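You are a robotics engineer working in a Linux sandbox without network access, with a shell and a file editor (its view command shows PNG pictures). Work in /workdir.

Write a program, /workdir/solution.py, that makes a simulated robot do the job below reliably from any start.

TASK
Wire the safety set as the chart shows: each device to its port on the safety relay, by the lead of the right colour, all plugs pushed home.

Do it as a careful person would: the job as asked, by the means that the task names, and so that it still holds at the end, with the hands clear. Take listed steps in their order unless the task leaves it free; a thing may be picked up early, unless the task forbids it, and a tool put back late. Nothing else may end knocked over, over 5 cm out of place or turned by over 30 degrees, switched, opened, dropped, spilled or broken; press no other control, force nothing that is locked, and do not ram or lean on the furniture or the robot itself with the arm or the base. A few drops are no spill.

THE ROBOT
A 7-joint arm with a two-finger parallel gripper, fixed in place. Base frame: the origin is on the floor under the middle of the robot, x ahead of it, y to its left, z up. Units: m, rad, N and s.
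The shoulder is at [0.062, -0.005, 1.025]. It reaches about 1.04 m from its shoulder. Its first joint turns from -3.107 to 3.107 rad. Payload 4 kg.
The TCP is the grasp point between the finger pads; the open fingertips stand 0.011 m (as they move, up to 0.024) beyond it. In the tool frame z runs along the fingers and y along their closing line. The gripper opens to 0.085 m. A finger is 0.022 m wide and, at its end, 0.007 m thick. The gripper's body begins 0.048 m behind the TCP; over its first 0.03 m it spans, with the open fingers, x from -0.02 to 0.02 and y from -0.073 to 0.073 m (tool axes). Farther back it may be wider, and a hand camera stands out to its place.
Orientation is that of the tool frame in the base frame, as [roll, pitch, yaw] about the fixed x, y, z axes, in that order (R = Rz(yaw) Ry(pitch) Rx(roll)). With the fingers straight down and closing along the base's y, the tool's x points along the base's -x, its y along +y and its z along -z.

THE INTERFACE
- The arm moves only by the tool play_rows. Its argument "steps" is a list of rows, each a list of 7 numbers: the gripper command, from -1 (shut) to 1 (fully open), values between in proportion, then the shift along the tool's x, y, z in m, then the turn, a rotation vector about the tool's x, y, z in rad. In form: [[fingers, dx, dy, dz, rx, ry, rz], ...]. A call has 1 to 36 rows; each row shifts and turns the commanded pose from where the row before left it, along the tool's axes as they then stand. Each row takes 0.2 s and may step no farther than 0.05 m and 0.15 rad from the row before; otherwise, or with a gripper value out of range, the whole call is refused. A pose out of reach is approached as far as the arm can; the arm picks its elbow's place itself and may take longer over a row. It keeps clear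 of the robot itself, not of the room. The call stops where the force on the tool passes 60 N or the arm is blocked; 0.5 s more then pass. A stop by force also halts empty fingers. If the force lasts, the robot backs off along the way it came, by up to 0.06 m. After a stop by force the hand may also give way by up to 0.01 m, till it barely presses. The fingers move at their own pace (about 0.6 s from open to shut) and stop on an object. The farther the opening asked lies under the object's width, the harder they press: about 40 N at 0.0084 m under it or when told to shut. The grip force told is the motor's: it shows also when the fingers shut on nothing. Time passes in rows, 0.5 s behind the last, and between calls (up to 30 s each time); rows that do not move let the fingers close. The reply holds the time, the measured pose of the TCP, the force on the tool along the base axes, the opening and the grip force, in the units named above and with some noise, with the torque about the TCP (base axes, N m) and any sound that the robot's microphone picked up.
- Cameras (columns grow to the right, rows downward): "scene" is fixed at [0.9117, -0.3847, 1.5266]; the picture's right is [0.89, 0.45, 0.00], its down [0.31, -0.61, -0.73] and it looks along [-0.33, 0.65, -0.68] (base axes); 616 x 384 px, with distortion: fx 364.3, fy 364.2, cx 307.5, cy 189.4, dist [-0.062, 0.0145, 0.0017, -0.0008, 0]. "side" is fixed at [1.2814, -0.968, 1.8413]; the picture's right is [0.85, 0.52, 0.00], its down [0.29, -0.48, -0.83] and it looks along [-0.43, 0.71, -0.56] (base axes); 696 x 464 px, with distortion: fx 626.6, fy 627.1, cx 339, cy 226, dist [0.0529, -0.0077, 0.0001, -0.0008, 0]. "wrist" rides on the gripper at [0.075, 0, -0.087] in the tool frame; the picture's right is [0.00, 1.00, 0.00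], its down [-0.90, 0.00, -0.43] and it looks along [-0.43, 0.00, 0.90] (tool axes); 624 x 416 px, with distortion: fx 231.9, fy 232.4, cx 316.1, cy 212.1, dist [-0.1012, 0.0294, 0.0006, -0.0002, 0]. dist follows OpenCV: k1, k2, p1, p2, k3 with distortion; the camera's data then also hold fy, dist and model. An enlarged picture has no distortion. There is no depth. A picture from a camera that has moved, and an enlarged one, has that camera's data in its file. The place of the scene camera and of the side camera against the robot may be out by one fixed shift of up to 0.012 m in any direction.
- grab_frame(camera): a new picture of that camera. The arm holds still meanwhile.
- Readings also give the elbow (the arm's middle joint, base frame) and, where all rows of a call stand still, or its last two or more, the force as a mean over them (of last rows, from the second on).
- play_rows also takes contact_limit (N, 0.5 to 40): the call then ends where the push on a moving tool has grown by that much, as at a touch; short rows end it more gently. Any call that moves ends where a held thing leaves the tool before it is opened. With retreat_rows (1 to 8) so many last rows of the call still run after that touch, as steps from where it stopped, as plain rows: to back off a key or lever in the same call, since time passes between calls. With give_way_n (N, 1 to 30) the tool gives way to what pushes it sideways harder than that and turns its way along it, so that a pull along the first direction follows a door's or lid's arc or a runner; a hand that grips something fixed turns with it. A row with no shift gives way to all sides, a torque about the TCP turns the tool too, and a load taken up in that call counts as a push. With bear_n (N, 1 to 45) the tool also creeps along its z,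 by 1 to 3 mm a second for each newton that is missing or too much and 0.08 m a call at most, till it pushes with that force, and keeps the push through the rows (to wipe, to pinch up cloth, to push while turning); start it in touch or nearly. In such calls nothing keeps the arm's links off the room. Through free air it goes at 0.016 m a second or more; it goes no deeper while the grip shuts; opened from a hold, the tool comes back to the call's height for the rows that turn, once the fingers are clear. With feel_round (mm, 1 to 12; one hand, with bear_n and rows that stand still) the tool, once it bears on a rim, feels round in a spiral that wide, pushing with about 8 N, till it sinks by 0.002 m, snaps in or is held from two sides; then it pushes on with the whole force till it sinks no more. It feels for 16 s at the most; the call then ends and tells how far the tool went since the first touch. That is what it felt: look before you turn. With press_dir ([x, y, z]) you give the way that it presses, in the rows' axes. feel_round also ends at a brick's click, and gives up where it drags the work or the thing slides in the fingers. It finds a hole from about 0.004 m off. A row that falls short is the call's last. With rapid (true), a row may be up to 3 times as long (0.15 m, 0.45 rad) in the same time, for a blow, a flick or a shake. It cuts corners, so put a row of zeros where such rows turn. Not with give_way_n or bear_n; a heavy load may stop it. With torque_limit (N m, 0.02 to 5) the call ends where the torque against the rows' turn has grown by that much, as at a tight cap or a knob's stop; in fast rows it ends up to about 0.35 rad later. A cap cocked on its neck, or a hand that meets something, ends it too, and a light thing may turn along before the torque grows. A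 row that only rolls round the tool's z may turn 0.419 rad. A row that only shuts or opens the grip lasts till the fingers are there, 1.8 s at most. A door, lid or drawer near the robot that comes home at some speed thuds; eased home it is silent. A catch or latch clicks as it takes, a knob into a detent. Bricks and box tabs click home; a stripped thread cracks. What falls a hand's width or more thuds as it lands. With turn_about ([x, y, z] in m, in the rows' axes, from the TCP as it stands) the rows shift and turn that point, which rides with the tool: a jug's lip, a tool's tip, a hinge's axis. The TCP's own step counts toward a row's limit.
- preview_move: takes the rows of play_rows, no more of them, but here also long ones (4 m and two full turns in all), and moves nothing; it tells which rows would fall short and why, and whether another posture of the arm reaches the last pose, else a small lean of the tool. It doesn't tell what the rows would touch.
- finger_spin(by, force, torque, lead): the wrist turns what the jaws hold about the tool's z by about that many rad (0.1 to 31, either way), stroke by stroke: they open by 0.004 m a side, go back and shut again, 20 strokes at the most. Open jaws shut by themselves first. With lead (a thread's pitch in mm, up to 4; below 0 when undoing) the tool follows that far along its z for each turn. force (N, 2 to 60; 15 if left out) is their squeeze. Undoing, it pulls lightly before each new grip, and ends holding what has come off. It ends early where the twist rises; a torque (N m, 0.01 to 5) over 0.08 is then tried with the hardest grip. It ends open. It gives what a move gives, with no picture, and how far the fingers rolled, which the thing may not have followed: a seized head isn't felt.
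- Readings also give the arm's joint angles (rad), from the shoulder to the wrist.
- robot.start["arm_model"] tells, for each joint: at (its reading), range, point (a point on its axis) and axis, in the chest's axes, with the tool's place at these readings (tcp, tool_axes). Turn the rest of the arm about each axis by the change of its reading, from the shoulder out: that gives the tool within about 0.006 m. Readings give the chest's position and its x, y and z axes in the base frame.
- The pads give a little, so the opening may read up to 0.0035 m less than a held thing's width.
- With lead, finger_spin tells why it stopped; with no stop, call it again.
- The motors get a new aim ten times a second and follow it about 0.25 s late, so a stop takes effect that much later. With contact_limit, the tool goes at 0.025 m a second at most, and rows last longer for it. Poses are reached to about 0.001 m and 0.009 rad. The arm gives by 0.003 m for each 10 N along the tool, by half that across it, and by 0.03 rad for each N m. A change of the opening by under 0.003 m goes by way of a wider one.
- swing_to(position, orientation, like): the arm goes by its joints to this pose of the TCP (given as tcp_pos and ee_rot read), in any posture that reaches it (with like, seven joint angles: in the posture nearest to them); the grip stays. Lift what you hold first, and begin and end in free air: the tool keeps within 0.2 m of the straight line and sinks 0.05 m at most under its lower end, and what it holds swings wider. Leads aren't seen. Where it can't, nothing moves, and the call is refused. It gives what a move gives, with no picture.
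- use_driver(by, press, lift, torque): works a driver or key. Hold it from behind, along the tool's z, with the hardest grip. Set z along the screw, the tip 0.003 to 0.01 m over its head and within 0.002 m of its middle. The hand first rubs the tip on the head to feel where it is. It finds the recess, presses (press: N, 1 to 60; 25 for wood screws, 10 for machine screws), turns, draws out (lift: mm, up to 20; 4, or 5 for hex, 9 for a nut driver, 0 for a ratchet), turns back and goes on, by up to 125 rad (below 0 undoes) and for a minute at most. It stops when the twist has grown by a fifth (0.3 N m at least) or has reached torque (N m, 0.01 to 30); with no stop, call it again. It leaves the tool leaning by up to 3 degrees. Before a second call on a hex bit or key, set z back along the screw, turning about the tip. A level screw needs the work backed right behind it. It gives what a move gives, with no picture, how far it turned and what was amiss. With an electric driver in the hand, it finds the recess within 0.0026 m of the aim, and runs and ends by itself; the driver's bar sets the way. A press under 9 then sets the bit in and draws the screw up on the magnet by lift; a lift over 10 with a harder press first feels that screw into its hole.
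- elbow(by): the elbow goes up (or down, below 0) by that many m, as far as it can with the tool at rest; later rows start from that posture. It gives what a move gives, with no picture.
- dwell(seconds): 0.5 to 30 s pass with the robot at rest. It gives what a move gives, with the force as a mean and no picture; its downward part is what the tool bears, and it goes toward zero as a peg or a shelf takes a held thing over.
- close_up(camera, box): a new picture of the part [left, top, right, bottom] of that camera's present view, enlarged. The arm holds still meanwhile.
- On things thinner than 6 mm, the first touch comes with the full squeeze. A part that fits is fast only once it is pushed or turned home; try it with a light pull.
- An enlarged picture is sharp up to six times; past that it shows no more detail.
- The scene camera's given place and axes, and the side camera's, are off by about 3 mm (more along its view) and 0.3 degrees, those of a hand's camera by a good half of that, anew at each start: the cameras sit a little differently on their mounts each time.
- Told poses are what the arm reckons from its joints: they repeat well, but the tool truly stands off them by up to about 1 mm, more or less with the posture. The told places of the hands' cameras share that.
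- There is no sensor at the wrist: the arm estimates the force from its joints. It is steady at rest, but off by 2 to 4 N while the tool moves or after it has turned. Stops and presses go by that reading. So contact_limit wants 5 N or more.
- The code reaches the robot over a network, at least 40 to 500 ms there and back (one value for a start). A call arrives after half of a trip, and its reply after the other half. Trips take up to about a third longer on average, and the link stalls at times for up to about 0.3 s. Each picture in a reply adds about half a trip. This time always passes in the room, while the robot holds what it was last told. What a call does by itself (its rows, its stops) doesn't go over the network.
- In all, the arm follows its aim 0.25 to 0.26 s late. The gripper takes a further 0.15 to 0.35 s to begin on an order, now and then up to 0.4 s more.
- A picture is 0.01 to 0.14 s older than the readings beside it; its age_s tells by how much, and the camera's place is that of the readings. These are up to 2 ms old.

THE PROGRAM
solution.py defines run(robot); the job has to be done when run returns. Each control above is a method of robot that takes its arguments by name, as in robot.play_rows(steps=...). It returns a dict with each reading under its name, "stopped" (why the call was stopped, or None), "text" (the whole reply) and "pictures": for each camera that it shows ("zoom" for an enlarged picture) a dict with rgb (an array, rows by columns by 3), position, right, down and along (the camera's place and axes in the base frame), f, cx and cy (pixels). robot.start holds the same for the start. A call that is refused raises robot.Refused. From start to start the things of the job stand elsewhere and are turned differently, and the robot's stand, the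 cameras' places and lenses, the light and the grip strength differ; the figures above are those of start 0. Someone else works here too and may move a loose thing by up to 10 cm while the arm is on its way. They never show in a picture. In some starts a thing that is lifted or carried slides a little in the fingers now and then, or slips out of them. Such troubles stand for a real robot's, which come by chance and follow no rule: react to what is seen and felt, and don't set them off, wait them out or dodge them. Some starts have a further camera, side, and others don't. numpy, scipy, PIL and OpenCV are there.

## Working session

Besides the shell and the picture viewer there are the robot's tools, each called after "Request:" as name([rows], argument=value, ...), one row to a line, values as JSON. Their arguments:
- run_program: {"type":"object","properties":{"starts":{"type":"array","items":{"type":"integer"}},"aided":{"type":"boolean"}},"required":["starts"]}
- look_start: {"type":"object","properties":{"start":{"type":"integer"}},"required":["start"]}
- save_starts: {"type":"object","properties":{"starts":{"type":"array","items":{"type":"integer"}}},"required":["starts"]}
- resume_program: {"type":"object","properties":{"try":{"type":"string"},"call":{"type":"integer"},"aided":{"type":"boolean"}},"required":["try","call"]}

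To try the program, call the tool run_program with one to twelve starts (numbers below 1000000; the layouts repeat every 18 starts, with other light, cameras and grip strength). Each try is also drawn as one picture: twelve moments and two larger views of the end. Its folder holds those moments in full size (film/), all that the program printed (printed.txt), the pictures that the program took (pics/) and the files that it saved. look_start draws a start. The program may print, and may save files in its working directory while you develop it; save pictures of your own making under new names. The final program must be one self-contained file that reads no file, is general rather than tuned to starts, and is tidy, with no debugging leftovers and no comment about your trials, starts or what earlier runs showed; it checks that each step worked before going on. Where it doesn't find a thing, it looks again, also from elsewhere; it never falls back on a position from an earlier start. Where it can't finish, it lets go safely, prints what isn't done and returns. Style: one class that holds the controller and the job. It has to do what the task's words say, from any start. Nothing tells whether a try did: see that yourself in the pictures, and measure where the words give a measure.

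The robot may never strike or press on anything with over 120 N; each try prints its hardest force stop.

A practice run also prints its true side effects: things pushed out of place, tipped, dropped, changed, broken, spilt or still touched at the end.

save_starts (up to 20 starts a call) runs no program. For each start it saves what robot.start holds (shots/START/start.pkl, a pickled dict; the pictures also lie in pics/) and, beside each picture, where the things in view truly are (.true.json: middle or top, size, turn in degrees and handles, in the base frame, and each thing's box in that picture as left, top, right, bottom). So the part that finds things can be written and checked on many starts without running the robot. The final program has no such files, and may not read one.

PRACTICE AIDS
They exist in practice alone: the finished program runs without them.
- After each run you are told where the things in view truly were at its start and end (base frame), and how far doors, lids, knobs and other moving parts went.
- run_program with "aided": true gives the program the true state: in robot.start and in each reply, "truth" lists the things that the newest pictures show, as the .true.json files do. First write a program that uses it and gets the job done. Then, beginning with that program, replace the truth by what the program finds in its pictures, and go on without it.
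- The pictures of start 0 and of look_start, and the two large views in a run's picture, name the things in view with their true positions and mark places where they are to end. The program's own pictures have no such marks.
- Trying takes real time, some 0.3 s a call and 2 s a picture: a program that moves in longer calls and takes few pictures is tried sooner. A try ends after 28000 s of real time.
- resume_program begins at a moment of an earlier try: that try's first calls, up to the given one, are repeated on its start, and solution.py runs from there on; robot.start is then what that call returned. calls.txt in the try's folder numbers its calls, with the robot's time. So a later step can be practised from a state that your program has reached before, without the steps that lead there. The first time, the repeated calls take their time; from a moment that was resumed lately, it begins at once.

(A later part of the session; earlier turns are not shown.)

```bash
cd /workdir; grep -l "wiring chart" shots/*/pics/*.true.json | head -30; python3 -c "
import json,glob
for f in glob.glob('shots/*/pics/*.true.json'):
    for t in json.load(open(f))['things']:
        if t['name']=='wiring chart': print(f,t)
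" | head -5
cat > solution.py <<'EOF'
import numpy as np, pickle
from scipy.spatial.transform import Rotation as Rot

class C:
    def __init__(s, robot):
        s.r = robot; s.last = robot.start; s.g = 1.0
    def pose(s):
        return np.array(s.last['tcp_pos']), Rot.from_euler('xyz', s.last['ee_rot']).as_matrix()
    def move(s, p, R, g=None, step=0.04, **kw):
        if g is not None: s.g = g
        p0, R0 = s.pose()
        rv = Rot.from_matrix(R0.T @ R).as_rotvec()
        n = int(max(1, np.ceil(np.linalg.norm(p - p0) / step), np.ceil(np.linalg.norm(rv) / 0.14)))
        rows = []; Rk = R0
        for k in range(n):
            rows.append([s.g, *(Rk.T @ (p - p0) / n), *(rv / n)])
            Rk = Rk @ Rot.from_rotvec(rv / n).as_matrix()
        rows = [[float(x) for x in r] for r in rows]
        for i in range(0, n, 36):
            s.last = s.r.play_rows(steps=rows[i:i + 36], **kw)
        print(s.last['text'][:600], list(s.last.get('pictures', {})))
        return s.last

def tool(yaw, tilt=0.0):
    return Rot.from_euler('z', yaw).as_matrix() @ Rot.from_euler('y', -tilt).as_matrix() @ np.diag([-1., 1, -1])

def run(robot):
    c = C(robot)
    print(robot.start.get('truth'))
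    robot.close_up(camera='scene', box=[230, 70, 450, 260])
    c.move(np.array([0.40, 0.10, 0.86]), tool(0))
    c.last = robot.grab_frame(camera='wrist')
    print(c.last['text'])
    r = robot.close_up(camera='wrist', box=[212, 130, 412, 270])
    print(r['text'], {k: v for k, v in r['pictures']['zoom'].items() if k != 'rgb'}, r['pictures']['zoom']['rgb'].shape)
    c.move(np.array([0.42, 0.10, 0.80]), tool(0, 0.4))
    c.last = robot.grab_frame(camera='wrist')
    r = robot.close_up(camera='wrist', box=[212, 100, 412, 240])
    c.move(np.array([0.42, 0.10, 0.90]), tool(0, 0.))
    c.move(np.array([0.52, -0.30, 0.90]), tool(0, 0.))
    c.move(np.array([0.52, -0.30, 0.80]), tool(0, 0.))
    c.last = robot.grab_frame(camera='wrist')
    r = robot.close_up(camera='wrist', box=[212, 100, 412, 240])
    print(r.get('truth'))
EOF
```

```text
shots/17/pics/000_scene.true.json
shots/17/pics/000_side.true.json
shots/17/pics/000_wrist.true.json
shots/2/pics/000_scene.true.json
shots/2/pics/000_side.true.json
shots/2/pics/000_wrist.true.json
shots/4/pics/000_scene.true.json
shots/4/pics/000_side.true.json
shots/4/pics/000_wrist.true.json
shots/8/pics/000_scene.true.json
shots/8/pics/000_side.true.json
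shots/8/pics/000_wrist.true.json
shots/9/pics/000_scene.true.json
shots/9/pics/000_side.true.json
shots/9/pics/000_wrist.true.json
shots/8/pics/000_wrist.true.json {'name': 'wiring chart', 'centre': [0.697, 0.471, 0.873], 'size': [0.42, 0.193, 0.265], 'yaw': -52.0, 'tilt': 0, 'foot_top_z': [0.74, 1.005], 'box': [279, 186, 624, 419]}
shots/8/pics/000_side.true.json {'name': 'wiring chart', 'centre': [0.697, 0.471, 0.873], 'size': [0.42, 0.193, 0.265], 'yaw': -52.0, 'tilt': 0, 'foot_top_z': [0.74, 1.005], 'box': [450, 95, 572, 315]}
shots/8/pics/000_scene.true.json {'name': 'wiring chart', 'centre': [0.697, 0.471, 0.873], 'size': [0.42, 0.193, 0.265], 'yaw': -52.0, 'tilt': 0, 'foot_top_z': [0.74, 1.005], 'box': [291, 90, 417, 229]}
shots/17/pics/000_wrist.true.json {'name': 'wiring chart', 'centre': [0.789, -0.096, 0.873], 'size': [0.42, 0.193, 0.265], 'yaw': -89.0, 'tilt': 0, 'foot_top_z': [0.74, 1.005], 'box': [65, 240, 356, 429]}
shots/17/pics/000_side.true.json {'name': 'wiring chart', 'centre': [0.789, -0.096, 0.873], 'size': [0.42, 0.193, 0.265], 'yaw': -89.0, 'tilt': 0, 'foot_top_z': [0.74, 1.005], 'box': [361, 101, 495, 252]}
```

Request:
run_program(starts=[1], aided=true)

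```text
start 1: the program crashed; ended at 3 s after 4 calls; force stops 0; side effects: none; picture: runs/002_start1/film.png
truly, at the start (base frame, m): yellow lead middle [0.418, -0.279, 0.743]; yellow plug middle [0.531, -0.274, 0.748], turned -102.0 degrees; yellow plug middle [0.519, -0.328, 0.748], turned -102.0 degrees; blue lead middle [0.38, 0.488, 0.743]; blue plug middle [0.493, 0.484, 0.748], turned -106.0 degrees; blue plug middle [0.478, 0.431, 0.748], turned -106.0 degrees; red lead middle [0.531, 0.398, 0.743]; red plug middle [0.644, 0.425, 0.748], turned -103.0 degrees; red plug middle [0.631, 0.371, 0.748], turned -103.0 degrees; orange lead middle [0.388, 0.097, 0.743]; orange plug middle [0.397, 0.293, 0.748], turned 172.0 degrees; orange plug middle [0.382, -0.098, 0.748], turned 3.0 degrees; green lead middle [0.445, -0.492, 0.743]; green plug middle [0.535, -0.423, 0.748], turned -67.0 degrees; green plug middle [0.557, -0.474, 0.748], turned -67.0 degrees
truly, at the end (base frame, m): yellow lead middle [0.418, -0.279, 0.743]; yellow plug middle [0.531, -0.274, 0.748], turned -102.0 degrees; yellow plug middle [0.519, -0.328, 0.748], turned -102.0 degrees; blue lead middle [0.38, 0.488, 0.743]; blue plug middle [0.493, 0.484, 0.748], turned -106.0 degrees; blue plug middle [0.478, 0.431, 0.748], turned -106.0 degrees; red lead middle [0.531, 0.398, 0.743]; red plug middle [0.644, 0.425, 0.748], turned -103.0 degrees; red plug middle [0.631, 0.371, 0.748], turned -103.0 degrees; orange lead middle [0.388, 0.097, 0.743]; orange plug middle [0.397, 0.293, 0.748], turned 172.0 degrees; orange plug middle [0.382, -0.098, 0.748], turned 3.0 degrees; green lead middle [0.445, -0.492, 0.743]; green plug middle [0.535, -0.423, 0.748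], turned -67.0 degrees; green plug middle [0.557, -0.474, 0.748], turned -67.0 degrees; wiring chart middle [0.777, -0.079, 0.873], turned -94.0 degrees
0.757]}, {'name': 'red plug', 'centre': [0.631, 0.371, 0.748], 'size': [0.016, 0.016, 0.058], 'yaw': -103.0, 'tilt': 91, 'foot_top_z': [0.739, 0.757]}, {'name': 'orange lead', 'centre': [0.388, 0.097, 0.743], 'corners': [[0.383, -0.071, 0.747], [0.396, 0.266, 0.747], [0.396, 0.266, 0.747], [0.383, -0.071, 0.747]], 'top_z': 0.747}, {'name': 'orange plug', 'centre': [0.397, 0.293, 0.748], 'size': [0.016, 0.016, 0.058], 'yaw': 172.0, 'tilt': 91, 'foot_top_z': [0.738, 0.758]}, {'name': 'orange plug', 'centre': [0.382, -0.098, 0.748], 'size': [0.016, 0.016, 0.058], 'yaw': 3.0, 'tilt': 91, 'foot_top_z': [0.738, 0.758]}, {'name': 'green lead', 'centre': [0.445, -0.492, 0.743], 'corners': [[0.393, -0.538, 0.742], [0.532, -0.485, 0.747], [0.51, -0.434, 0.747], [0.379, -0.499, 0.742]], 'top_z': 0.748}, {'name': 'green plug', 'centre': [0.535, -0.423, 0.748], 'size': [0.016, 0.016, 0.058], 'yaw': -67.0, 'tilt': 91, 'foot_top_z': [0.739, 0.757]}, {'name': 'green plug', 'centre': [0.557, -0.474, 0.748], 'size': [0.016, 0.016, 0.058], 'yaw': -67.0, 'tilt': 91, 'foot_top_z': [0.739, 0.757]}]
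t: 2.5
tcp_pos: [0.3994, 0.1004, 0.8603]
ee_rot: [-3.142, 0.002, 3.14]
force: [-0.1, -2.0, -1.4]
ft_torque: [0.34, 0.04, 0.04]
finger_gap: 0.0852
grip_force: 0.0
joint angles: [-0.365, 0.564, -0.909, 2.061, 0.62, 0.812, 2.222]
elbow: [0.263, -0.086, 1.3831]
joints allow a turn about the tool's z of: [6.283, -1.396]
chest position: [-0.0001, 0.0001, 1.0248]
chest axes: [[1.0, 0.0, 0.0], [0.0, 1.0, 0.0], [0.0, 0.0, 1.0]] []
taken
2.87 times; it has an f, cx and cy of its own {'position': array([0.3254, 0.1002, 0.9484]), 'right': array([1.9e-03, 1.0e+00, 8.0e-04]), 'down': array([ 0.9014, -0.0021,  0.4331]), 'along': array([ 4.331e-01, -2.000e-04, -9.014e-01]), 'f': 666.6, 'cx': 324.4, 'cy': 243.4, 'age_s': 0.028} (414, 624, 3)
Traceback (most recent call last):
  File "solution.py", line 36, in run
    c.move(np.array([0.42, 0.10, 0.80]), tool(0, 0.4))
    ~~~~~~^^^^^^^^^^^^^^^^^^^^^^^^^^^^^^^^^^^^^^^^^^^^
  File "solution.py", line 11, in move
    p0, R0 = s.pose()
             ~~~~~~^^
  File "solution.py", line 8, in pose
    return np.array(s.last['tcp_pos']), Rot.from_euler('xyz', s.last['ee_rot']).as_matrix()
                    ~~~~~~^^^^^^^^^^^
KeyError: 'tcp_pos'
```

```bash
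cd /workdir; sed -i 's/c.last = robot.grab_frame/robot.grab_frame/; /print(c.last\[.text.\])/d; /truth/d' solution.py; sed -i "s/print(s.last\['text'\]\[:600\], list(s.last.get('pictures', {})))/print(s.last['tcp_pos'], s.last['stopped'])/" solution.py; ls runs/002_start1 runs/002_start1/*
```

```text
runs/002_start1/calls.txt
runs/002_start1/film.png
runs/002_start1/printed.txt
runs/002_start1/solution.py

runs/002_start1:
calls.txt
film
film.png
pics
printed.txt
solution.py

runs/002_start1/film:
00_0s.png
01_0s.png
02_0s.png
03_0s.png
04_0s.png
05_0s.png
06_3s.png
07_3s.png
08_3s.png
09_3s.png
10_3s.png
11_3s.png

runs/002_start1/pics:
000_scene.json
000_scene.png
000_side.json
000_side.png
000_wrist.json
000_wrist.png
001_zoom.json
001_zoom.png
003_wrist.json
003_wrist.png
004_zoom.json
004_zoom.png
```

Request:
run_program(starts=[1])

```text
start 1: the program ran to its end; ended at 15 s after 12 calls; force stops 0; side effects: none; picture: runs/003_start1/film.png
truly, at the start (base frame, m): yellow lead middle [0.418, -0.279, 0.743]; yellow plug middle [0.531, -0.274, 0.748], turned -102.0 degrees; yellow plug middle [0.519, -0.328, 0.748], turned -102.0 degrees; blue lead middle [0.38, 0.488, 0.743]; blue plug middle [0.493, 0.484, 0.748], turned -106.0 degrees; blue plug middle [0.478, 0.431, 0.748], turned -106.0 degrees; red lead middle [0.531, 0.398, 0.743]; red plug middle [0.644, 0.425, 0.748], turned -103.0 degrees; red plug middle [0.631, 0.371, 0.748], turned -103.0 degrees; orange lead middle [0.388, 0.097, 0.743]; orange plug middle [0.397, 0.293, 0.748], turned 172.0 degrees; orange plug middle [0.382, -0.098, 0.748], turned 3.0 degrees; green lead middle [0.445, -0.492, 0.743]; green plug middle [0.535, -0.423, 0.748], turned -67.0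 degrees; green plug middle [0.557, -0.474, 0.748], turned -67.0 degrees
truly, at the end (base frame, m): yellow lead middle [0.418, -0.279, 0.743]; yellow plug middle [0.531, -0.274, 0.748], turned -102.0 degrees; yellow plug middle [0.519, -0.328, 0.748], turned -102.0 degrees; blue lead middle [0.38, 0.488, 0.743]; blue plug middle [0.493, 0.484, 0.748], turned -106.0 degrees; blue plug middle [0.478, 0.431, 0.748], turned -106.0 degrees; red lead middle [0.531, 0.398, 0.743]; red plug middle [0.644, 0.425, 0.748], turned -103.0 degrees; red plug middle [0.631, 0.371, 0.748], turned -103.0 degrees; orange lead middle [0.388, 0.097, 0.743]; orange plug middle [0.397, 0.293, 0.748], turned 172.0 degrees; orange plug middle [0.382, -0.098, 0.748], turned 3.0 degrees; green lead middle [0.445, -0.492, 0.743]; green plug middle [0.535, -0.423, 0.748], turned -67.0 degrees; green plug middle [0.557, -0.474, 0.748], turned -67.0 degrees; wiring chart middle [0.777, -0.079, 0.873], turned -94.0 degrees
[0.3988, 0.0997, 0.8602] None
2.87 times; it has an f, cx and cy of its own {'position': array([0.3249, 0.0996, 0.9483]), 'right': array([1.9e-03, 1.0e+00, 8.0e-04]), 'down': array([ 0.9014, -0.0021,  0.4331]), 'along': array([ 4.331e-01, -2.000e-04, -9.014e-01]), 'f': 666.6, 'cx': 324.4, 'cy': 243.4, 'age_s': 0.018} (414, 624, 3)
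[0.4212, 0.1001, 0.8] None
[0.4191, 0.101, 0.9002] None
[0.5189, -0.3018, 0.9018] None
[0.5208, -0.3004, 0.8004] None
```

```bash
cd /workdir; cat > mont.py <<'EOF'
import sys,cv2,numpy as np,os
def mont(files,out,cols=2,w=None):
    ims=[cv2.imread(f) if isinstance(f,str) else f for f in files]
    if w: ims=[cv2.resize(i,(w,int(i.shape[0]*w/i.shape[1])),interpolation=cv2.INTER_AREA) for i in ims]
    H=max(i.shape[0] for i in ims);W=max(i.shape[1] for i in ims)
    rows=(len(ims)+cols-1)//cols
    o=np.zeros((rows*H,cols*W,3),np.uint8)
    for k,i in enumerate(ims):
        i=i.copy()
        if isinstance(files[k],str): cv2.putText(i,os.path.basename(files[k])[:-4],(3,14),0,0.5,(255,0,255),1)
        o[k//cols*H:k//cols*H+i.shape[0],k%cols*W:k%cols*W+i.shape[1]]=i
    cv2.imwrite(out,o)
if __name__=='__main__':
    mont(sys.argv[3:],'/workdir/pics/m.png',int(sys.argv[1]),int(sys.argv[2]) or None)
EOF
cd runs/003_start1/pics; ls; python3 /workdir/mont.py 2 0 003_wrist.png 004_zoom.png 006_wrist.png 007_zoom.png 011_wrist.png 012_zoom.png
```

```text
000_scene.json
000_scene.png
000_side.json
000_side.png
000_wrist.json
000_wrist.png
001_zoom.json
001_zoom.png
003_wrist.json
003_wrist.png
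004_zoom.json
004_zoom.png
007_wrist.json
007_wrist.png
008_zoom.json
008_zoom.png
013_wrist.json
013_wrist.png
014_zoom.json
014_zoom.png[ WARN:0@0.028] global loadsave.cpp:275 findDecoder imread_('006_wrist.png'): can't open/read file: check file path/integrity
[ WARN:0@0.028] global loadsave.cpp:275 findDecoder imread_('007_zoom.png'): can't open/read file: check file path/integrity
[ WARN:0@0.028] global loadsave.cpp:275 findDecoder imread_('011_wrist.png'): can't open/read file: check file path/integrity
[ WARN:0@0.028] global loadsave.cpp:275 findDecoder imread_('012_zoom.png'): can't open/read file: check file path/integrity
Traceback (most recent call last):
  File "/workdir/mont.py", line 14, in <module>
    mont(sys.argv[3:],'/workdir/pics/m.png',int(sys.argv[1]),int(sys.argv[2]) or None)
    ~~~~^^^^^^^^^^^^^^^^^^^^^^^^^^^^^^^^^^^^^^^^^^^^^^^^^^^^^^^^^^^^^^^^^^^^^^^^^^^^^^
  File "/workdir/mont.py", line 5, in mont
    H=max(i.shape[0] for i in ims);W=max(i.shape[1] for i in ims)
  File "/workdir/mont.py", line 5, in <genexpr>
    H=max(i.shape[0] for i in ims);W=max(i.shape[1] for i in ims)
          ^^^^^^^
AttributeError: 'NoneType' object has no attribute 'shape'
```

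View /workdir/pics/m.png

```text
The path /workdir/pics/m.png does not exist. Please provide a valid path.
```

```bash
cd /workdir/runs/003_start1/pics; python3 /workdir/mont.py 2 0 003_wrist.png 004_zoom.png 007_wrist.png 008_zoom.png 013_wrist.png 014_zoom.png; cat ../calls.txt
```

```text
1 0.2 s close_up
2 2.4 s play_rows
3 2.7 s grab_frame
4 3.1 s close_up
5 5.7 s play_rows
6 5.9 s grab_frame
7 6.3 s close_up
8 9.7 s play_rows
9 12.8 s play_rows
10 14.2 s play_rows
11 14.4 s grab_frame
12 14.8 s close_up
```

View /workdir/pics/m.png

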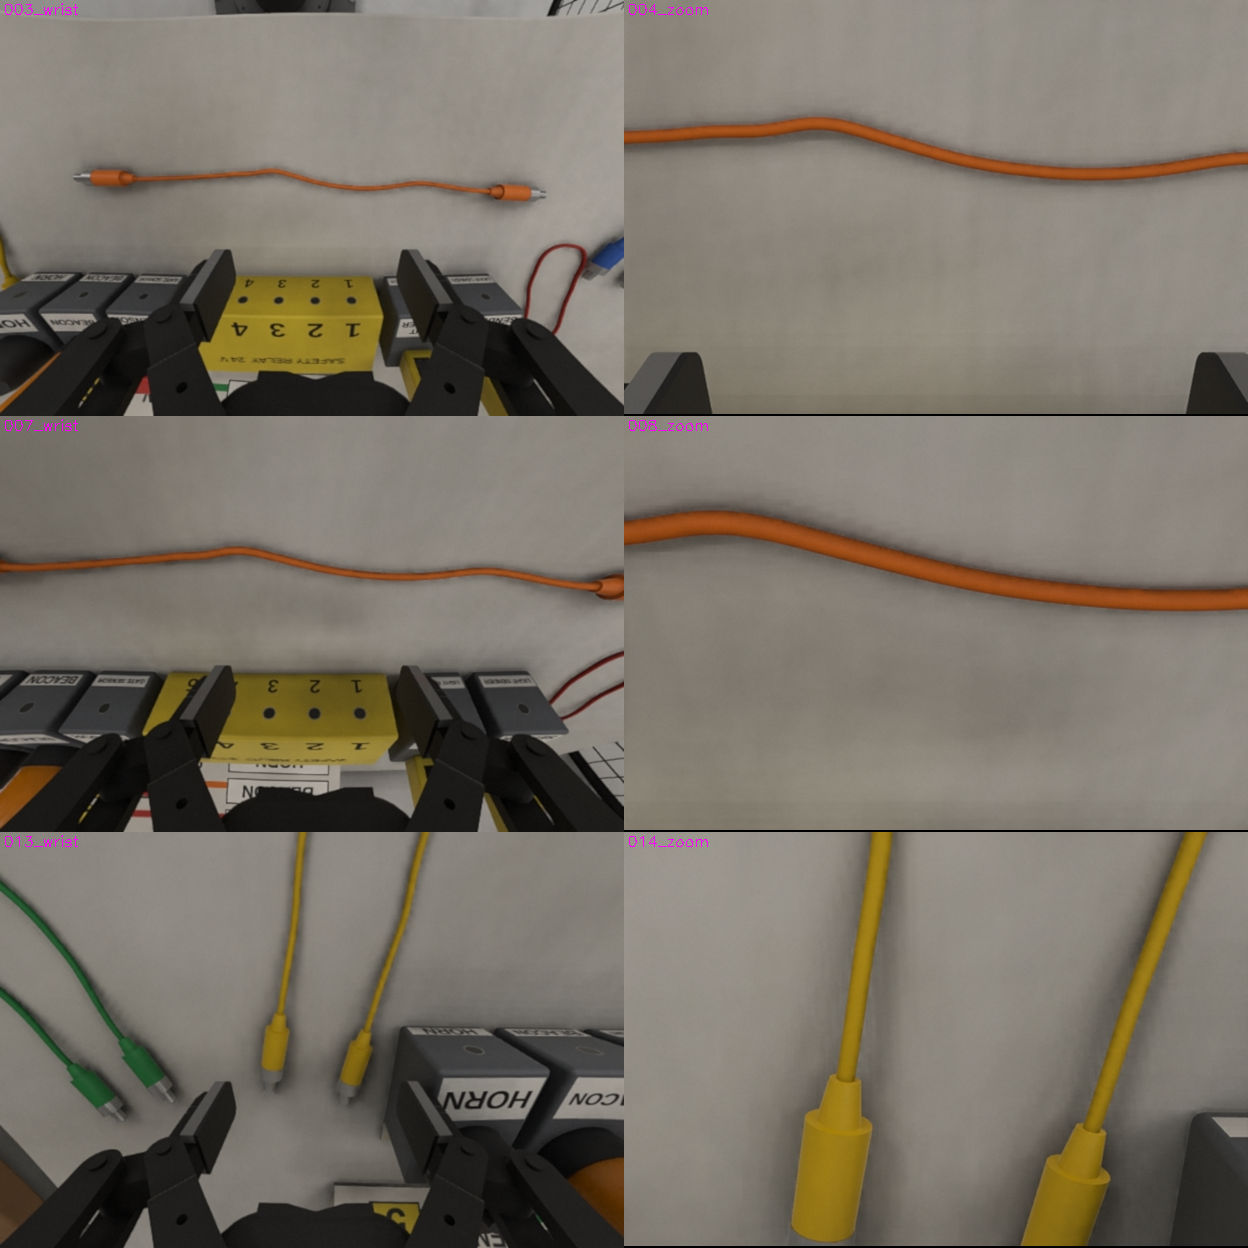

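```bash
cd /workdir; python3 - <<'EOF'
s=open('solution.py').read()
s=s[:s.index('def run(robot)')]
s+='''
def zoom_at(c, P, half):
    p, R = c.pose()
    q = R.T @ (np.array(P) - p) - [0.075, 0, -0.087]
    x = q[1]; y = q @ [-0.903, 0, -0.43]; z = q @ [-0.43, 0, 0.903]
    x /= z; y /= z; r2 = x * x + y * y; k = 1 - 0.1012 * r2 + 0.0294 * r2 * r2
    u, v = 316 + 232 * x * k, 212 + 232 * y * k
    return c.r.close_up(camera='wrist', box=[int(u - half), int(v - half * 2 / 3), int(u + half), int(v + half * 2 / 3)])

def run(robot):
    c = C(robot)
    c.move(np.array([0.38, -0.09, 0.90]), tool(0))
    c.move(np.array([0.40, -0.10, 0.79]), tool(0))
    zoom_at(c, [0.382, -0.098, 0.748], 75)
    for y in (-0.12, 0.04, 0.2):
        c.move(np.array([0.33, y, 0.84]), tool(0, 0.5))
        zoom_at(c, [0.52, y, 0.78], 110)
    for y in (0.2, 0.04, -0.12):
        c.move(np.array([0.50, y, 1.00]), tool(0, -0.3))
        zoom_at(c, [0.53, y, 0.78], 100)
    c.move(np.array([0.42, 0.1, 0.90]), tool(0, 0.3))
    c.move(np.array([0.42, 0.1, 0.80]), tool(0, 0.4))
    zoom_at(c, [0.52, 0.1, 0.775], 50)
    c.move(np.array([0.42, -0.05, 0.80]), tool(0, 0.4))
    zoom_at(c, [0.51, -0.05, 0.775], 50)
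'''
open('solution.py','w').write(s)
EOF
```

```text
(no output)
```

Request:
run_program(starts=[1])

```text
start 1: the program crashed; ended at 12 s after 9 calls; force stops 0; side effects: none; picture: runs/004_start1/film.png
truly, at the start (base frame, m): yellow lead middle [0.418, -0.279, 0.743]; yellow plug middle [0.531, -0.274, 0.748], turned -102.0 degrees; yellow plug middle [0.519, -0.328, 0.748], turned -102.0 degrees; blue lead middle [0.38, 0.488, 0.743]; blue plug middle [0.493, 0.484, 0.748], turned -106.0 degrees; blue plug middle [0.478, 0.431, 0.748], turned -106.0 degrees; red lead middle [0.531, 0.398, 0.743]; red plug middle [0.644, 0.425, 0.748], turned -103.0 degrees; red plug middle [0.631, 0.371, 0.748], turned -103.0 degrees; orange lead middle [0.388, 0.097, 0.743]; orange plug middle [0.397, 0.293, 0.748], turned 172.0 degrees; orange plug middle [0.382, -0.098, 0.748], turned 3.0 degrees; green lead middle [0.445, -0.492, 0.743]; green plug middle [0.535, -0.423, 0.748], turned -67.0 degrees; green plug middle [0.557, -0.474, 0.748], turned -67.0 degrees
truly, at the end (base frame, m): yellow lead middle [0.418, -0.279, 0.743]; yellow plug middle [0.531, -0.274, 0.748], turned -102.0 degrees; yellow plug middle [0.519, -0.328, 0.748], turned -102.0 degrees; blue lead middle [0.38, 0.488, 0.743]; blue plug middle [0.493, 0.484, 0.748], turned -106.0 degrees; blue plug middle [0.478, 0.431, 0.748], turned -106.0 degrees; red lead middle [0.531, 0.398, 0.743]; red plug middle [0.644, 0.425, 0.748], turned -103.0 degrees; red plug middle [0.631, 0.371, 0.748], turned -103.0 degrees; orange lead middle [0.388, 0.097, 0.743]; orange plug middle [0.397, 0.293, 0.748], turned 172.0 degrees; orange plug middle [0.382, -0.098, 0.748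], turned 3.0 degrees; green lead middle [0.445, -0.492, 0.743]; green plug middle [0.535, -0.423, 0.748], turned -67.0 degrees; green plug middle [0.557, -0.474, 0.748], turned -67.0 degrees; wiring chart middle [0.777, -0.079, 0.873], turned -94.0 degrees
[0.3792, -0.0907, 0.9006] None
[0.4004, -0.0989, 0.7898] None
[0.3526, -0.1143, 0.8246] None
[0.352, -0.1121, 0.8251] None
[0.3538, -0.1035, 0.8264] None
Traceback (most recent call last):
  File "solution.py", line 43, in run
    zoom_at(c, [0.52, y, 0.78], 110)
    ~~~~~~~^^^^^^^^^^^^^^^^^^^^^^^^^
  File "solution.py", line 34, in zoom_at
    return c.r.close_up(camera='wrist', box=[int(u - half), int(v - half * 2 / 3), int(u + half), int(v + half * 2 / 3)])
           ~~~~~~~~~~~~^^^^^^^^^^^^^^^^^^^^^^^^^^^^^^^^^^^^^^^^^^^^^^^^^^^^^^^^^^^^^^^^^^^^^^^^^^^^^^^^^^^^^^^^^^^^^^^^^^
Refused: 670 is not a number from 0 to 624
```

```bash
cd /workdir; python3 - <<'EOF'
s=open('solution.py').read()
s=s.replace("c.move(np.array([0.33, y, 0.84]), tool(0, 0.5))","c.move(np.array([0.41, y, 0.86]), tool(0, 0.25))")
s=s.replace("box=[int(u - half), int(v - half * 2 / 3), int(u + half), int(v + half * 2 / 3)]","box=[max(0,int(u - half)), max(0,int(v - half * 2 / 3)), min(624,int(u + half)), min(416,int(v + half * 2 / 3))]")
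open('solution.py','w').write(s)
EOF
```

```text
(no output)
```

Request:
run_program(starts=[1])

```text
start 1: the program ran to its end; ended at 29 s after 20 calls; force stops 0; side effects: none; picture: runs/005_start1/film.png
truly, at the start (base frame, m): yellow lead middle [0.418, -0.279, 0.743]; yellow plug middle [0.531, -0.274, 0.748], turned -102.0 degrees; yellow plug middle [0.519, -0.328, 0.748], turned -102.0 degrees; blue lead middle [0.38, 0.488, 0.743]; blue plug middle [0.493, 0.484, 0.748], turned -106.0 degrees; blue plug middle [0.478, 0.431, 0.748], turned -106.0 degrees; red lead middle [0.531, 0.398, 0.743]; red plug middle [0.644, 0.425, 0.748], turned -103.0 degrees; red plug middle [0.631, 0.371, 0.748], turned -103.0 degrees; orange lead middle [0.388, 0.097, 0.743]; orange plug middle [0.397, 0.293, 0.748], turned 172.0 degrees; orange plug middle [0.382, -0.098, 0.748], turned 3.0 degrees; green lead middle [0.445, -0.492, 0.743]; green plug middle [0.535, -0.423, 0.748], turned -67.0 degrees; green plug middle [0.557, -0.474, 0.748], turned -67.0 degrees
truly, at the end (base frame, m): yellow lead middle [0.418, -0.279, 0.743]; yellow plug middle [0.531, -0.274, 0.748], turned -102.0 degrees; yellow plug middle [0.519, -0.328, 0.748], turned -102.0 degrees; blue lead middle [0.38, 0.488, 0.743]; blue plug middle [0.493, 0.484, 0.748], turned -106.0 degrees; blue plug middle [0.478, 0.431, 0.748], turned -106.0 degrees; red lead middle [0.531, 0.398, 0.743]; red plug middle [0.644, 0.425, 0.748], turned -103.0 degrees; red plug middle [0.631, 0.371, 0.748], turned -103.0 degrees; orange lead middle [0.388, 0.097, 0.743]; orange plug middle [0.397, 0.293, 0.748], turned 172.0 degrees; orange plug middle [0.382, -0.098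, 0.748], turned 3.0 degrees; green lead middle [0.445, -0.492, 0.743]; green plug middle [0.535, -0.423, 0.748], turned -67.0 degrees; green plug middle [0.557, -0.474, 0.748], turned -67.0 degrees; wiring chart middle [0.777, -0.079, 0.873], turned -94.0 degrees
[0.3809, -0.0919, 0.9002] None
[0.3991, -0.0991, 0.7904] None
[0.4109, -0.1192, 0.8595] None
[0.4084, 0.0408, 0.8608] None
[0.4108, 0.1984, 0.8599] None
[0.4996, 0.2016, 0.9992] None
[0.5001, 0.0385, 1.0002] None
[0.4992, -0.1196, 0.9999] None
[0.4194, 0.1, 0.8997] None
[0.4206, 0.1002, 0.7996] None
[0.4196, -0.0502, 0.8002] None
```

```bash
cd /workdir/runs/005_start1/pics; ls *zoom.png; python3 /workdir/mont.py 3 0 *zoom.png
```

```text
004_zoom.png
006_zoom.png
008_zoom.png
011_zoom.png
013_zoom.png
016_zoom.png
018_zoom.png
022_zoom.png
024_zoom.png
```

View /workdir/pics/m.png

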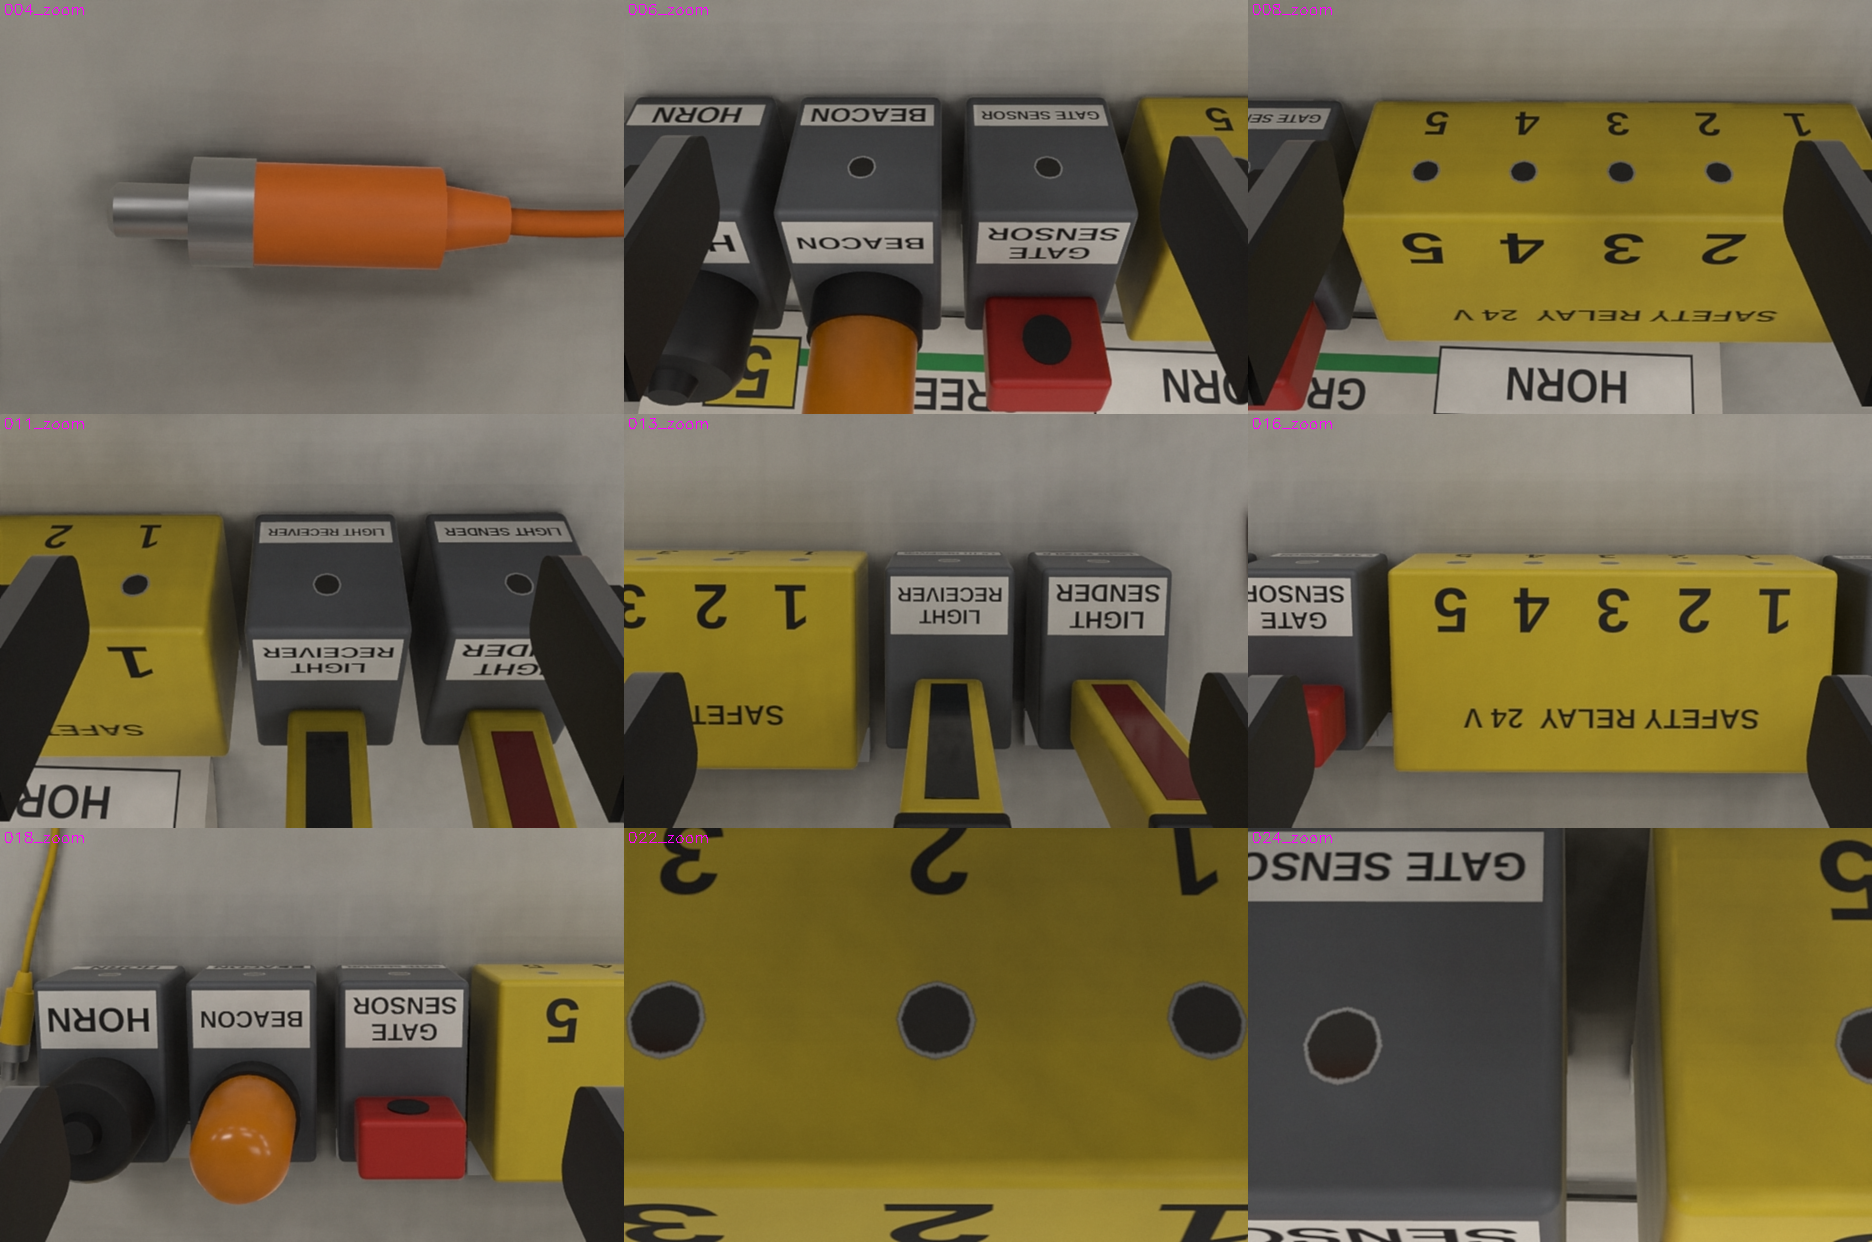

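```bash
cd /workdir; cat > dev.py <<'EOF'
import numpy as np, json, cv2, glob, pickle
def load(path):
    d=json.load(open(path[:-4]+'.json'))
    for k in ('position','right','down','along','dist'):
        if k in d: d[k]=np.array(d[k],float)
    d['rgb']=cv2.imread(path)[:,:,::-1].copy()
    return d
def ray(d,u,v):
    x=(u-d['cx'])/d['f']; y=(v-d['cy'])/d.get('fy',d['f'])
    if 'dist' in d:
        x,y=cv2.undistortPoints(np.array([[[x,y]]],float),np.eye(3),np.array(d['dist']))[0,0]
    r=x*d['right']+y*d['down']+d['along']; return r/np.linalg.norm(r)
def tri(obs):
    A=np.zeros((3,3));b=np.zeros(3)
    for d,u,v in obs:
        r=ray(d,u,v);M=np.eye(3)-np.outer(r,r);A+=M;b+=M@d['position']
    p=np.linalg.solve(A,b)
    return p,[round(1000*np.linalg.norm(np.cross(p-d['position'],ray(d,u,v))),2) for d,u,v in obs]
def onz(d,u,v,z):
    r=ray(d,u,v); return d['position']+r*(z-d['position'][2])/r[2]
def onplane(d,u,v,p,n):
    r=ray(d,u,v); return d['position']+r*((p-d['position'])@n)/(r@n)
EOF
python3 - <<'EOF'
from dev import *
np.set_printoptions(precision=4,suppress=True)
P='runs/005_start1/pics/'
I={n:load(P+f'{n:03d}_zoom.png') for n in (4,6,8,11,13,16,18,22,24)}
off={4:(0,0),6:(624,0),8:(1248,0),11:(0,414),13:(624,414),16:(1248,414),18:(0,828),22:(624,828),24:(1248,828)}
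def o(n,u,v): return (I[n],u-off[n][0],v-off[n][1])
print({n:I[n]['rgb'].shape for n in I})
S={}
S['p1']=tri([o(11,135,584),o(22,1206,1019),o(13,799,559),o(16,1758,563)])
S['p2']=tri([o(8,1719,172),o(22,937,1020),o(16,1686,563)])
S['p3']=tri([o(8,1621,172),o(22,667,1020),o(16,1609,563)])
S['p4']=tri([o(8,1523.5,171.5),o(16,1533,563)])
S['p5']=tri([o(8,1426,171),o(16,1457,562),o(18,548,973)])
S['gate']=tri([o(6,1048.5,167),o(24,1343,1046),o(18,399,973)])
S['beac']=tri([o(6,861,167),o(18,253,973)])
S['recv']=tri([o(11,327,584),o(13,950,560)])
for k,v in S.items(): print(k,*v)
a=S['p1'][0]-S['gate'][0]; a[2]=0; a/=np.linalg.norm(a); n=np.array([a[1],-a[0],0]); O=S['p3'][0]
print('a',a,'n',n)
def L(p): return np.array([(p-O)@a,(p-O)@n,p[2]])
for k,pt in dict(p1=o(11,135,584),p2=o(8,1719,172),p3=o(8,1621,172),p4=o(8,1523.5,171.5),p5=o(8,1426,171),gate=o(6,1048.5,167),beac=o(6,861,167),recv=o(11,327,584),send=o(11,519,584),
   relay_tl=o(8,1344,213),relay_bl=o(8,1375,101),relay_tr=o(11,238,628),relay_br=o(11,222,516),beac_tl=o(6,776,215),beac_tr=o(6,940,215),beac_bl=o(6,802,97),beac_br=o(6,940,97),
   lab_a=o(6,802,126),lab_b=o(6,934,126),lab_c=o(6,807,104),
   hole_l=o(22,902,1020),hole_r=o(22,972,1020),rim_l=o(22,897,1020),rim_r=o(22,977,1020),hole_t=o(22,937,986),hole_b=o(22,937,1055)).items():
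    print(k,L(onplane(*pt,O,n)))
zt=0.80
for k,pt in dict(r1=o(16,1390,572),r2=o(16,1836,574),r3=o(16,1394,771),r4=o(16,1830,772),h1=o(18,33,984),h2=o(18,168,984),b3=o(18,316,1161),s1=o(13,1042,570),s2=o(13,1171,570),s3=o(13,1165,748),lab1=o(18,192,990),lab2=o(18,309,1047)).items():
    print(k,L(onz(*pt,zt)))
print('column foot',L(onz(*o(13,914,680),zt)),L(onz(*o(13,983,680),zt)))
print('plug',[onz(*o(4,u,v),0.748) for u,v in ((108,210),(190,211),(256,212),(446,218),(511,222),(222,156),(222,268),(350,164),(350,267),(150,183),(150,238),(570,211),(570,237))])
EOF
```

```text
{4: (414, 624, 3), 6: (414, 624, 3), 8: (414, 624, 3), 11: (414, 624, 3), 13: (414, 624, 3), 16: (414, 624, 3), 18: (414, 624, 3), 22: (414, 624, 3), 24: (414, 624, 3)}
p1 [0.5024 0.134  0.7803] [np.float64(0.18), np.float64(1.18), np.float64(0.18), np.float64(1.32)]
p2 [0.5023 0.0988 0.7807] [np.float64(0.56), np.float64(0.31), np.float64(0.33)]
p3 [0.5024 0.0623 0.7806] [np.float64(0.44), np.float64(0.31), np.float64(0.2)]
p4 [0.5028 0.0263 0.7798] [np.float64(0.09), np.float64(0.09)]
p5 [ 0.5023 -0.0096  0.7804] [np.float64(0.57), np.float64(0.15), np.float64(0.44)]
gate [ 0.5018 -0.0796  0.7809] [np.float64(0.57), np.float64(0.43), np.float64(0.27)]
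beac [ 0.5019 -0.1484  0.7803] [np.float64(0.07), np.float64(0.07)]
recv [0.5028 0.2051 0.7803] [np.float64(0.16), np.float64(0.16)]
a [0.0028 1.     0.    ] n [ 1.     -0.0028  0.    ]
p1 [ 0.0716 -0.      0.78  ]
p2 [ 0.0371 -0.      0.7801]
p3 [ 0.0003 -0.      0.7802]
p4 [-0.0361  0.      0.7802]
p5 [-0.0725  0.      0.7802]
gate [-0.1415 -0.      0.7802]
beac [-0.2106  0.      0.7803]
recv [0.1427 0.     0.7802]
send [ 0.2136 -0.      0.7805]
relay_tl [-0.0981 -0.      0.7986]
relay_bl [-0.0997  0.      0.7441]
relay_tr [ 0.1113 -0.      0.7991]
relay_br [ 0.1002 -0.      0.7452]
beac_tl [-0.2377 -0.      0.801 ]
beac_tr [-0.1815 -0.      0.8009]
beac_bl [-0.2385 -0.      0.7443]
beac_br [-0.1815  0.      0.7441]
lab_a [-0.2358 -0.      0.7602]
lab_b [-0.1838  0.      0.7601]
lab_c [-0.2358  0.      0.7483]
hole_l [ 0.0316 -0.      0.7809]
hole_r [0.0411 0.     0.7809]
rim_l [0.0309 0.     0.7809]
rim_r [0.0417 0.     0.7809]
hole_t [0.0363 0.     0.7762]
hole_b [0.0363 0.     0.7856]
r1 [-0.0987  0.0019  0.8   ]
r2 [0.0996 0.0018 0.8   ]
r3 [-0.0996  0.0953  0.8   ]
r4 [0.1026 0.0948 0.8   ]
h1 [-0.3068  0.0019  0.8   ]
h2 [-0.2468  0.0021  0.8   ]
b3 [-0.1812  0.0849  0.8   ]
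s1 [0.1835 0.0013 0.8   ]
s2 [0.2408 0.001  0.8   ]
s3 [0.2424 0.0841 0.8   ]
lab1 [-0.2362  0.0048  0.8   ]
lab2 [-0.1843  0.0309  0.8   ]
column foot [0.1268 0.0522 0.8   ] [0.1581 0.052  0.8   ]
plug [array([ 0.3836, -0.1293,  0.748 ]), array([ 0.3837, -0.117 ,  0.748 ]), array([ 0.3839, -0.107 ,  0.748 ]), array([ 0.3849, -0.0783,  0.748 ]), array([ 0.3856, -0.0684,  0.748 ]), array([ 0.3749, -0.1118,  0.748 ]), array([ 0.3934, -0.1126,  0.748 ]), array([ 0.3762, -0.093 ,  0.748 ]), array([ 0.3933, -0.0927,  0.748 ]), array([ 0.3792, -0.1227,  0.748 ]), array([ 0.3883, -0.1234,  0.748 ]), array([ 0.3838, -0.0597,  0.748 ]), array([ 0.3882, -0.0592,  0.748 ])]
```

```bash
cd /workdir; cat > base.py <<'EOF'
import numpy as np, pickle
from scipy.spatial.transform import Rotation as Rot
np.set_printoptions(precision=4, suppress=True, linewidth=200)

def tool(yaw, tilt=0.0):
    return Rot.from_euler('z', yaw).as_matrix() @ Rot.from_euler('y', -tilt).as_matrix() @ np.diag([-1., 1, -1])

class C:
    def __init__(s, robot, g=1.0):
        s.r = robot; s.last = robot.start; s.g = g
        if 'tcp_pos' not in s.last: s.last = robot.dwell(seconds=0.5)
        s.p, s.R = s.pose()
    def pose(s):
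        return np.array(s.last['tcp_pos']), Rot.from_euler('xyz', s.last['ee_rot']).as_matrix()
    def log(s, tag):
        p, R = s.pose()
        L = s.last
        extra = [l for l in L['text'].split('\n') if l.split(':')[0] not in ('t', 'tcp_pos', 'ee_rot', 'force', 'ft_torque', 'finger_gap', 'grip_force', 'joint angles', 'elbow', 'chest position', 'chest axes', "joints allow a turn about the tool's z of")]
        print(tag, L['t'], p, 'err', np.round(1000 * (p - s.p), 1), np.round(1000 * Rot.from_matrix(R @ s.R.T).as_rotvec()), 'F', L['force'], 'gap', L['finger_gap'], L['grip_force'], L['stopped'] or '', *extra)
    def move(s, p, R=None, g=None, step=0.04, still=0, tag='', **kw):
        p = np.array(p, float)
        if R is None: R = s.R
        if g is not None: s.g = g
        p0, R0 = s.p, s.R
        rv = Rot.from_matrix(R0.T @ R).as_rotvec()
        n = int(max(1, np.ceil(np.linalg.norm(p - p0) / step), np.ceil(np.linalg.norm(rv) / 0.14)))
        rows = []; Rk = R0
        for k in range(n):
            rows.append([s.g, *(Rk.T @ (p - p0) / n), *(rv / n)])
            Rk = Rk @ Rot.from_rotvec(rv / n).as_matrix()
        rows += [[s.g, 0, 0, 0, 0, 0, 0]] * still
        rows = [[float(x) for x in r] for r in rows]
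        for i in range(0, len(rows), 36):
            s.last = s.r.play_rows(steps=rows[i:i + 36], **kw)
        s.p, s.R = p, R
        s.log(tag)
        if s.last['stopped']: s.p, s.R = s.pose()
        return s.last
    def grip(s, g):
        return s.move(s.p, g=g, still=2, tag='grip')
    def zoom_at(c, P, half):
        p, R = c.pose()
        q = R.T @ (np.array(P) - p) - [0.075, 0, -0.087]
        x = q[1]; y = q @ [-0.903, 0, -0.43]; z = q @ [-0.43, 0, 0.903]
        x /= z; y /= z; r2 = x * x + y * y; k = 1 - 0.1012 * r2 + 0.0294 * r2 * r2
        u, v = 316 + 232 * x * k, 212 + 232 * y * k
        return c.r.close_up(camera='wrist', box=[max(0,int(u - half)), max(0,int(v - half * 2 / 3)), min(624,int(u + half)), min(416,int(v + half * 2 / 3))])
EOF
cat base.py > solution.py; cat >> solution.py <<'EOF'

def run(robot):
    c = C(robot)
    yaw = np.radians(-92)
    G = np.array([0.3844, -0.093, 0.766])
    c.move(G + [0, 0, 0.1], tool(yaw), g=-0.2)
    c.move(c.p, still=3)
    c.move(G + [0, 0, 0.02], still=1)
    robot.grab_frame(camera='wrist')
    c.move(G, step=0.005, contact_limit=8)
    c.grip(-1)
    c.zoom_at(G + [0, -0.01, -0.018], 75)
    c.move(G + [0, 0, 0.05])
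    c.zoom_at(c.p + [0, -0.01, -0.018], 75)
    S = np.array([0.5019, -0.1484, 0.7803])
    P = S + [-0.036 - 0.01, 0, 0.018]
    c.move(P + [-0.02, 0, 0.03], tool(0))
    c.move(P, still=2)
    robot.grab_frame(camera='wrist')
    c.zoom_at(S, 52)
    for k in range(14):
        c.move(c.p + [0.002, 0, 0], still=2, tag='push')
        if c.last['force'][0] < -30: break
    c.zoom_at(S, 52)
    c.grip(-0.4)
    c.zoom_at(S, 52)
    c.move(c.p + [0, 0, 0.08])
    robot.grab_frame(camera='wrist')
    c.zoom_at(S, 52)
EOF
```

```text
(no output)
```

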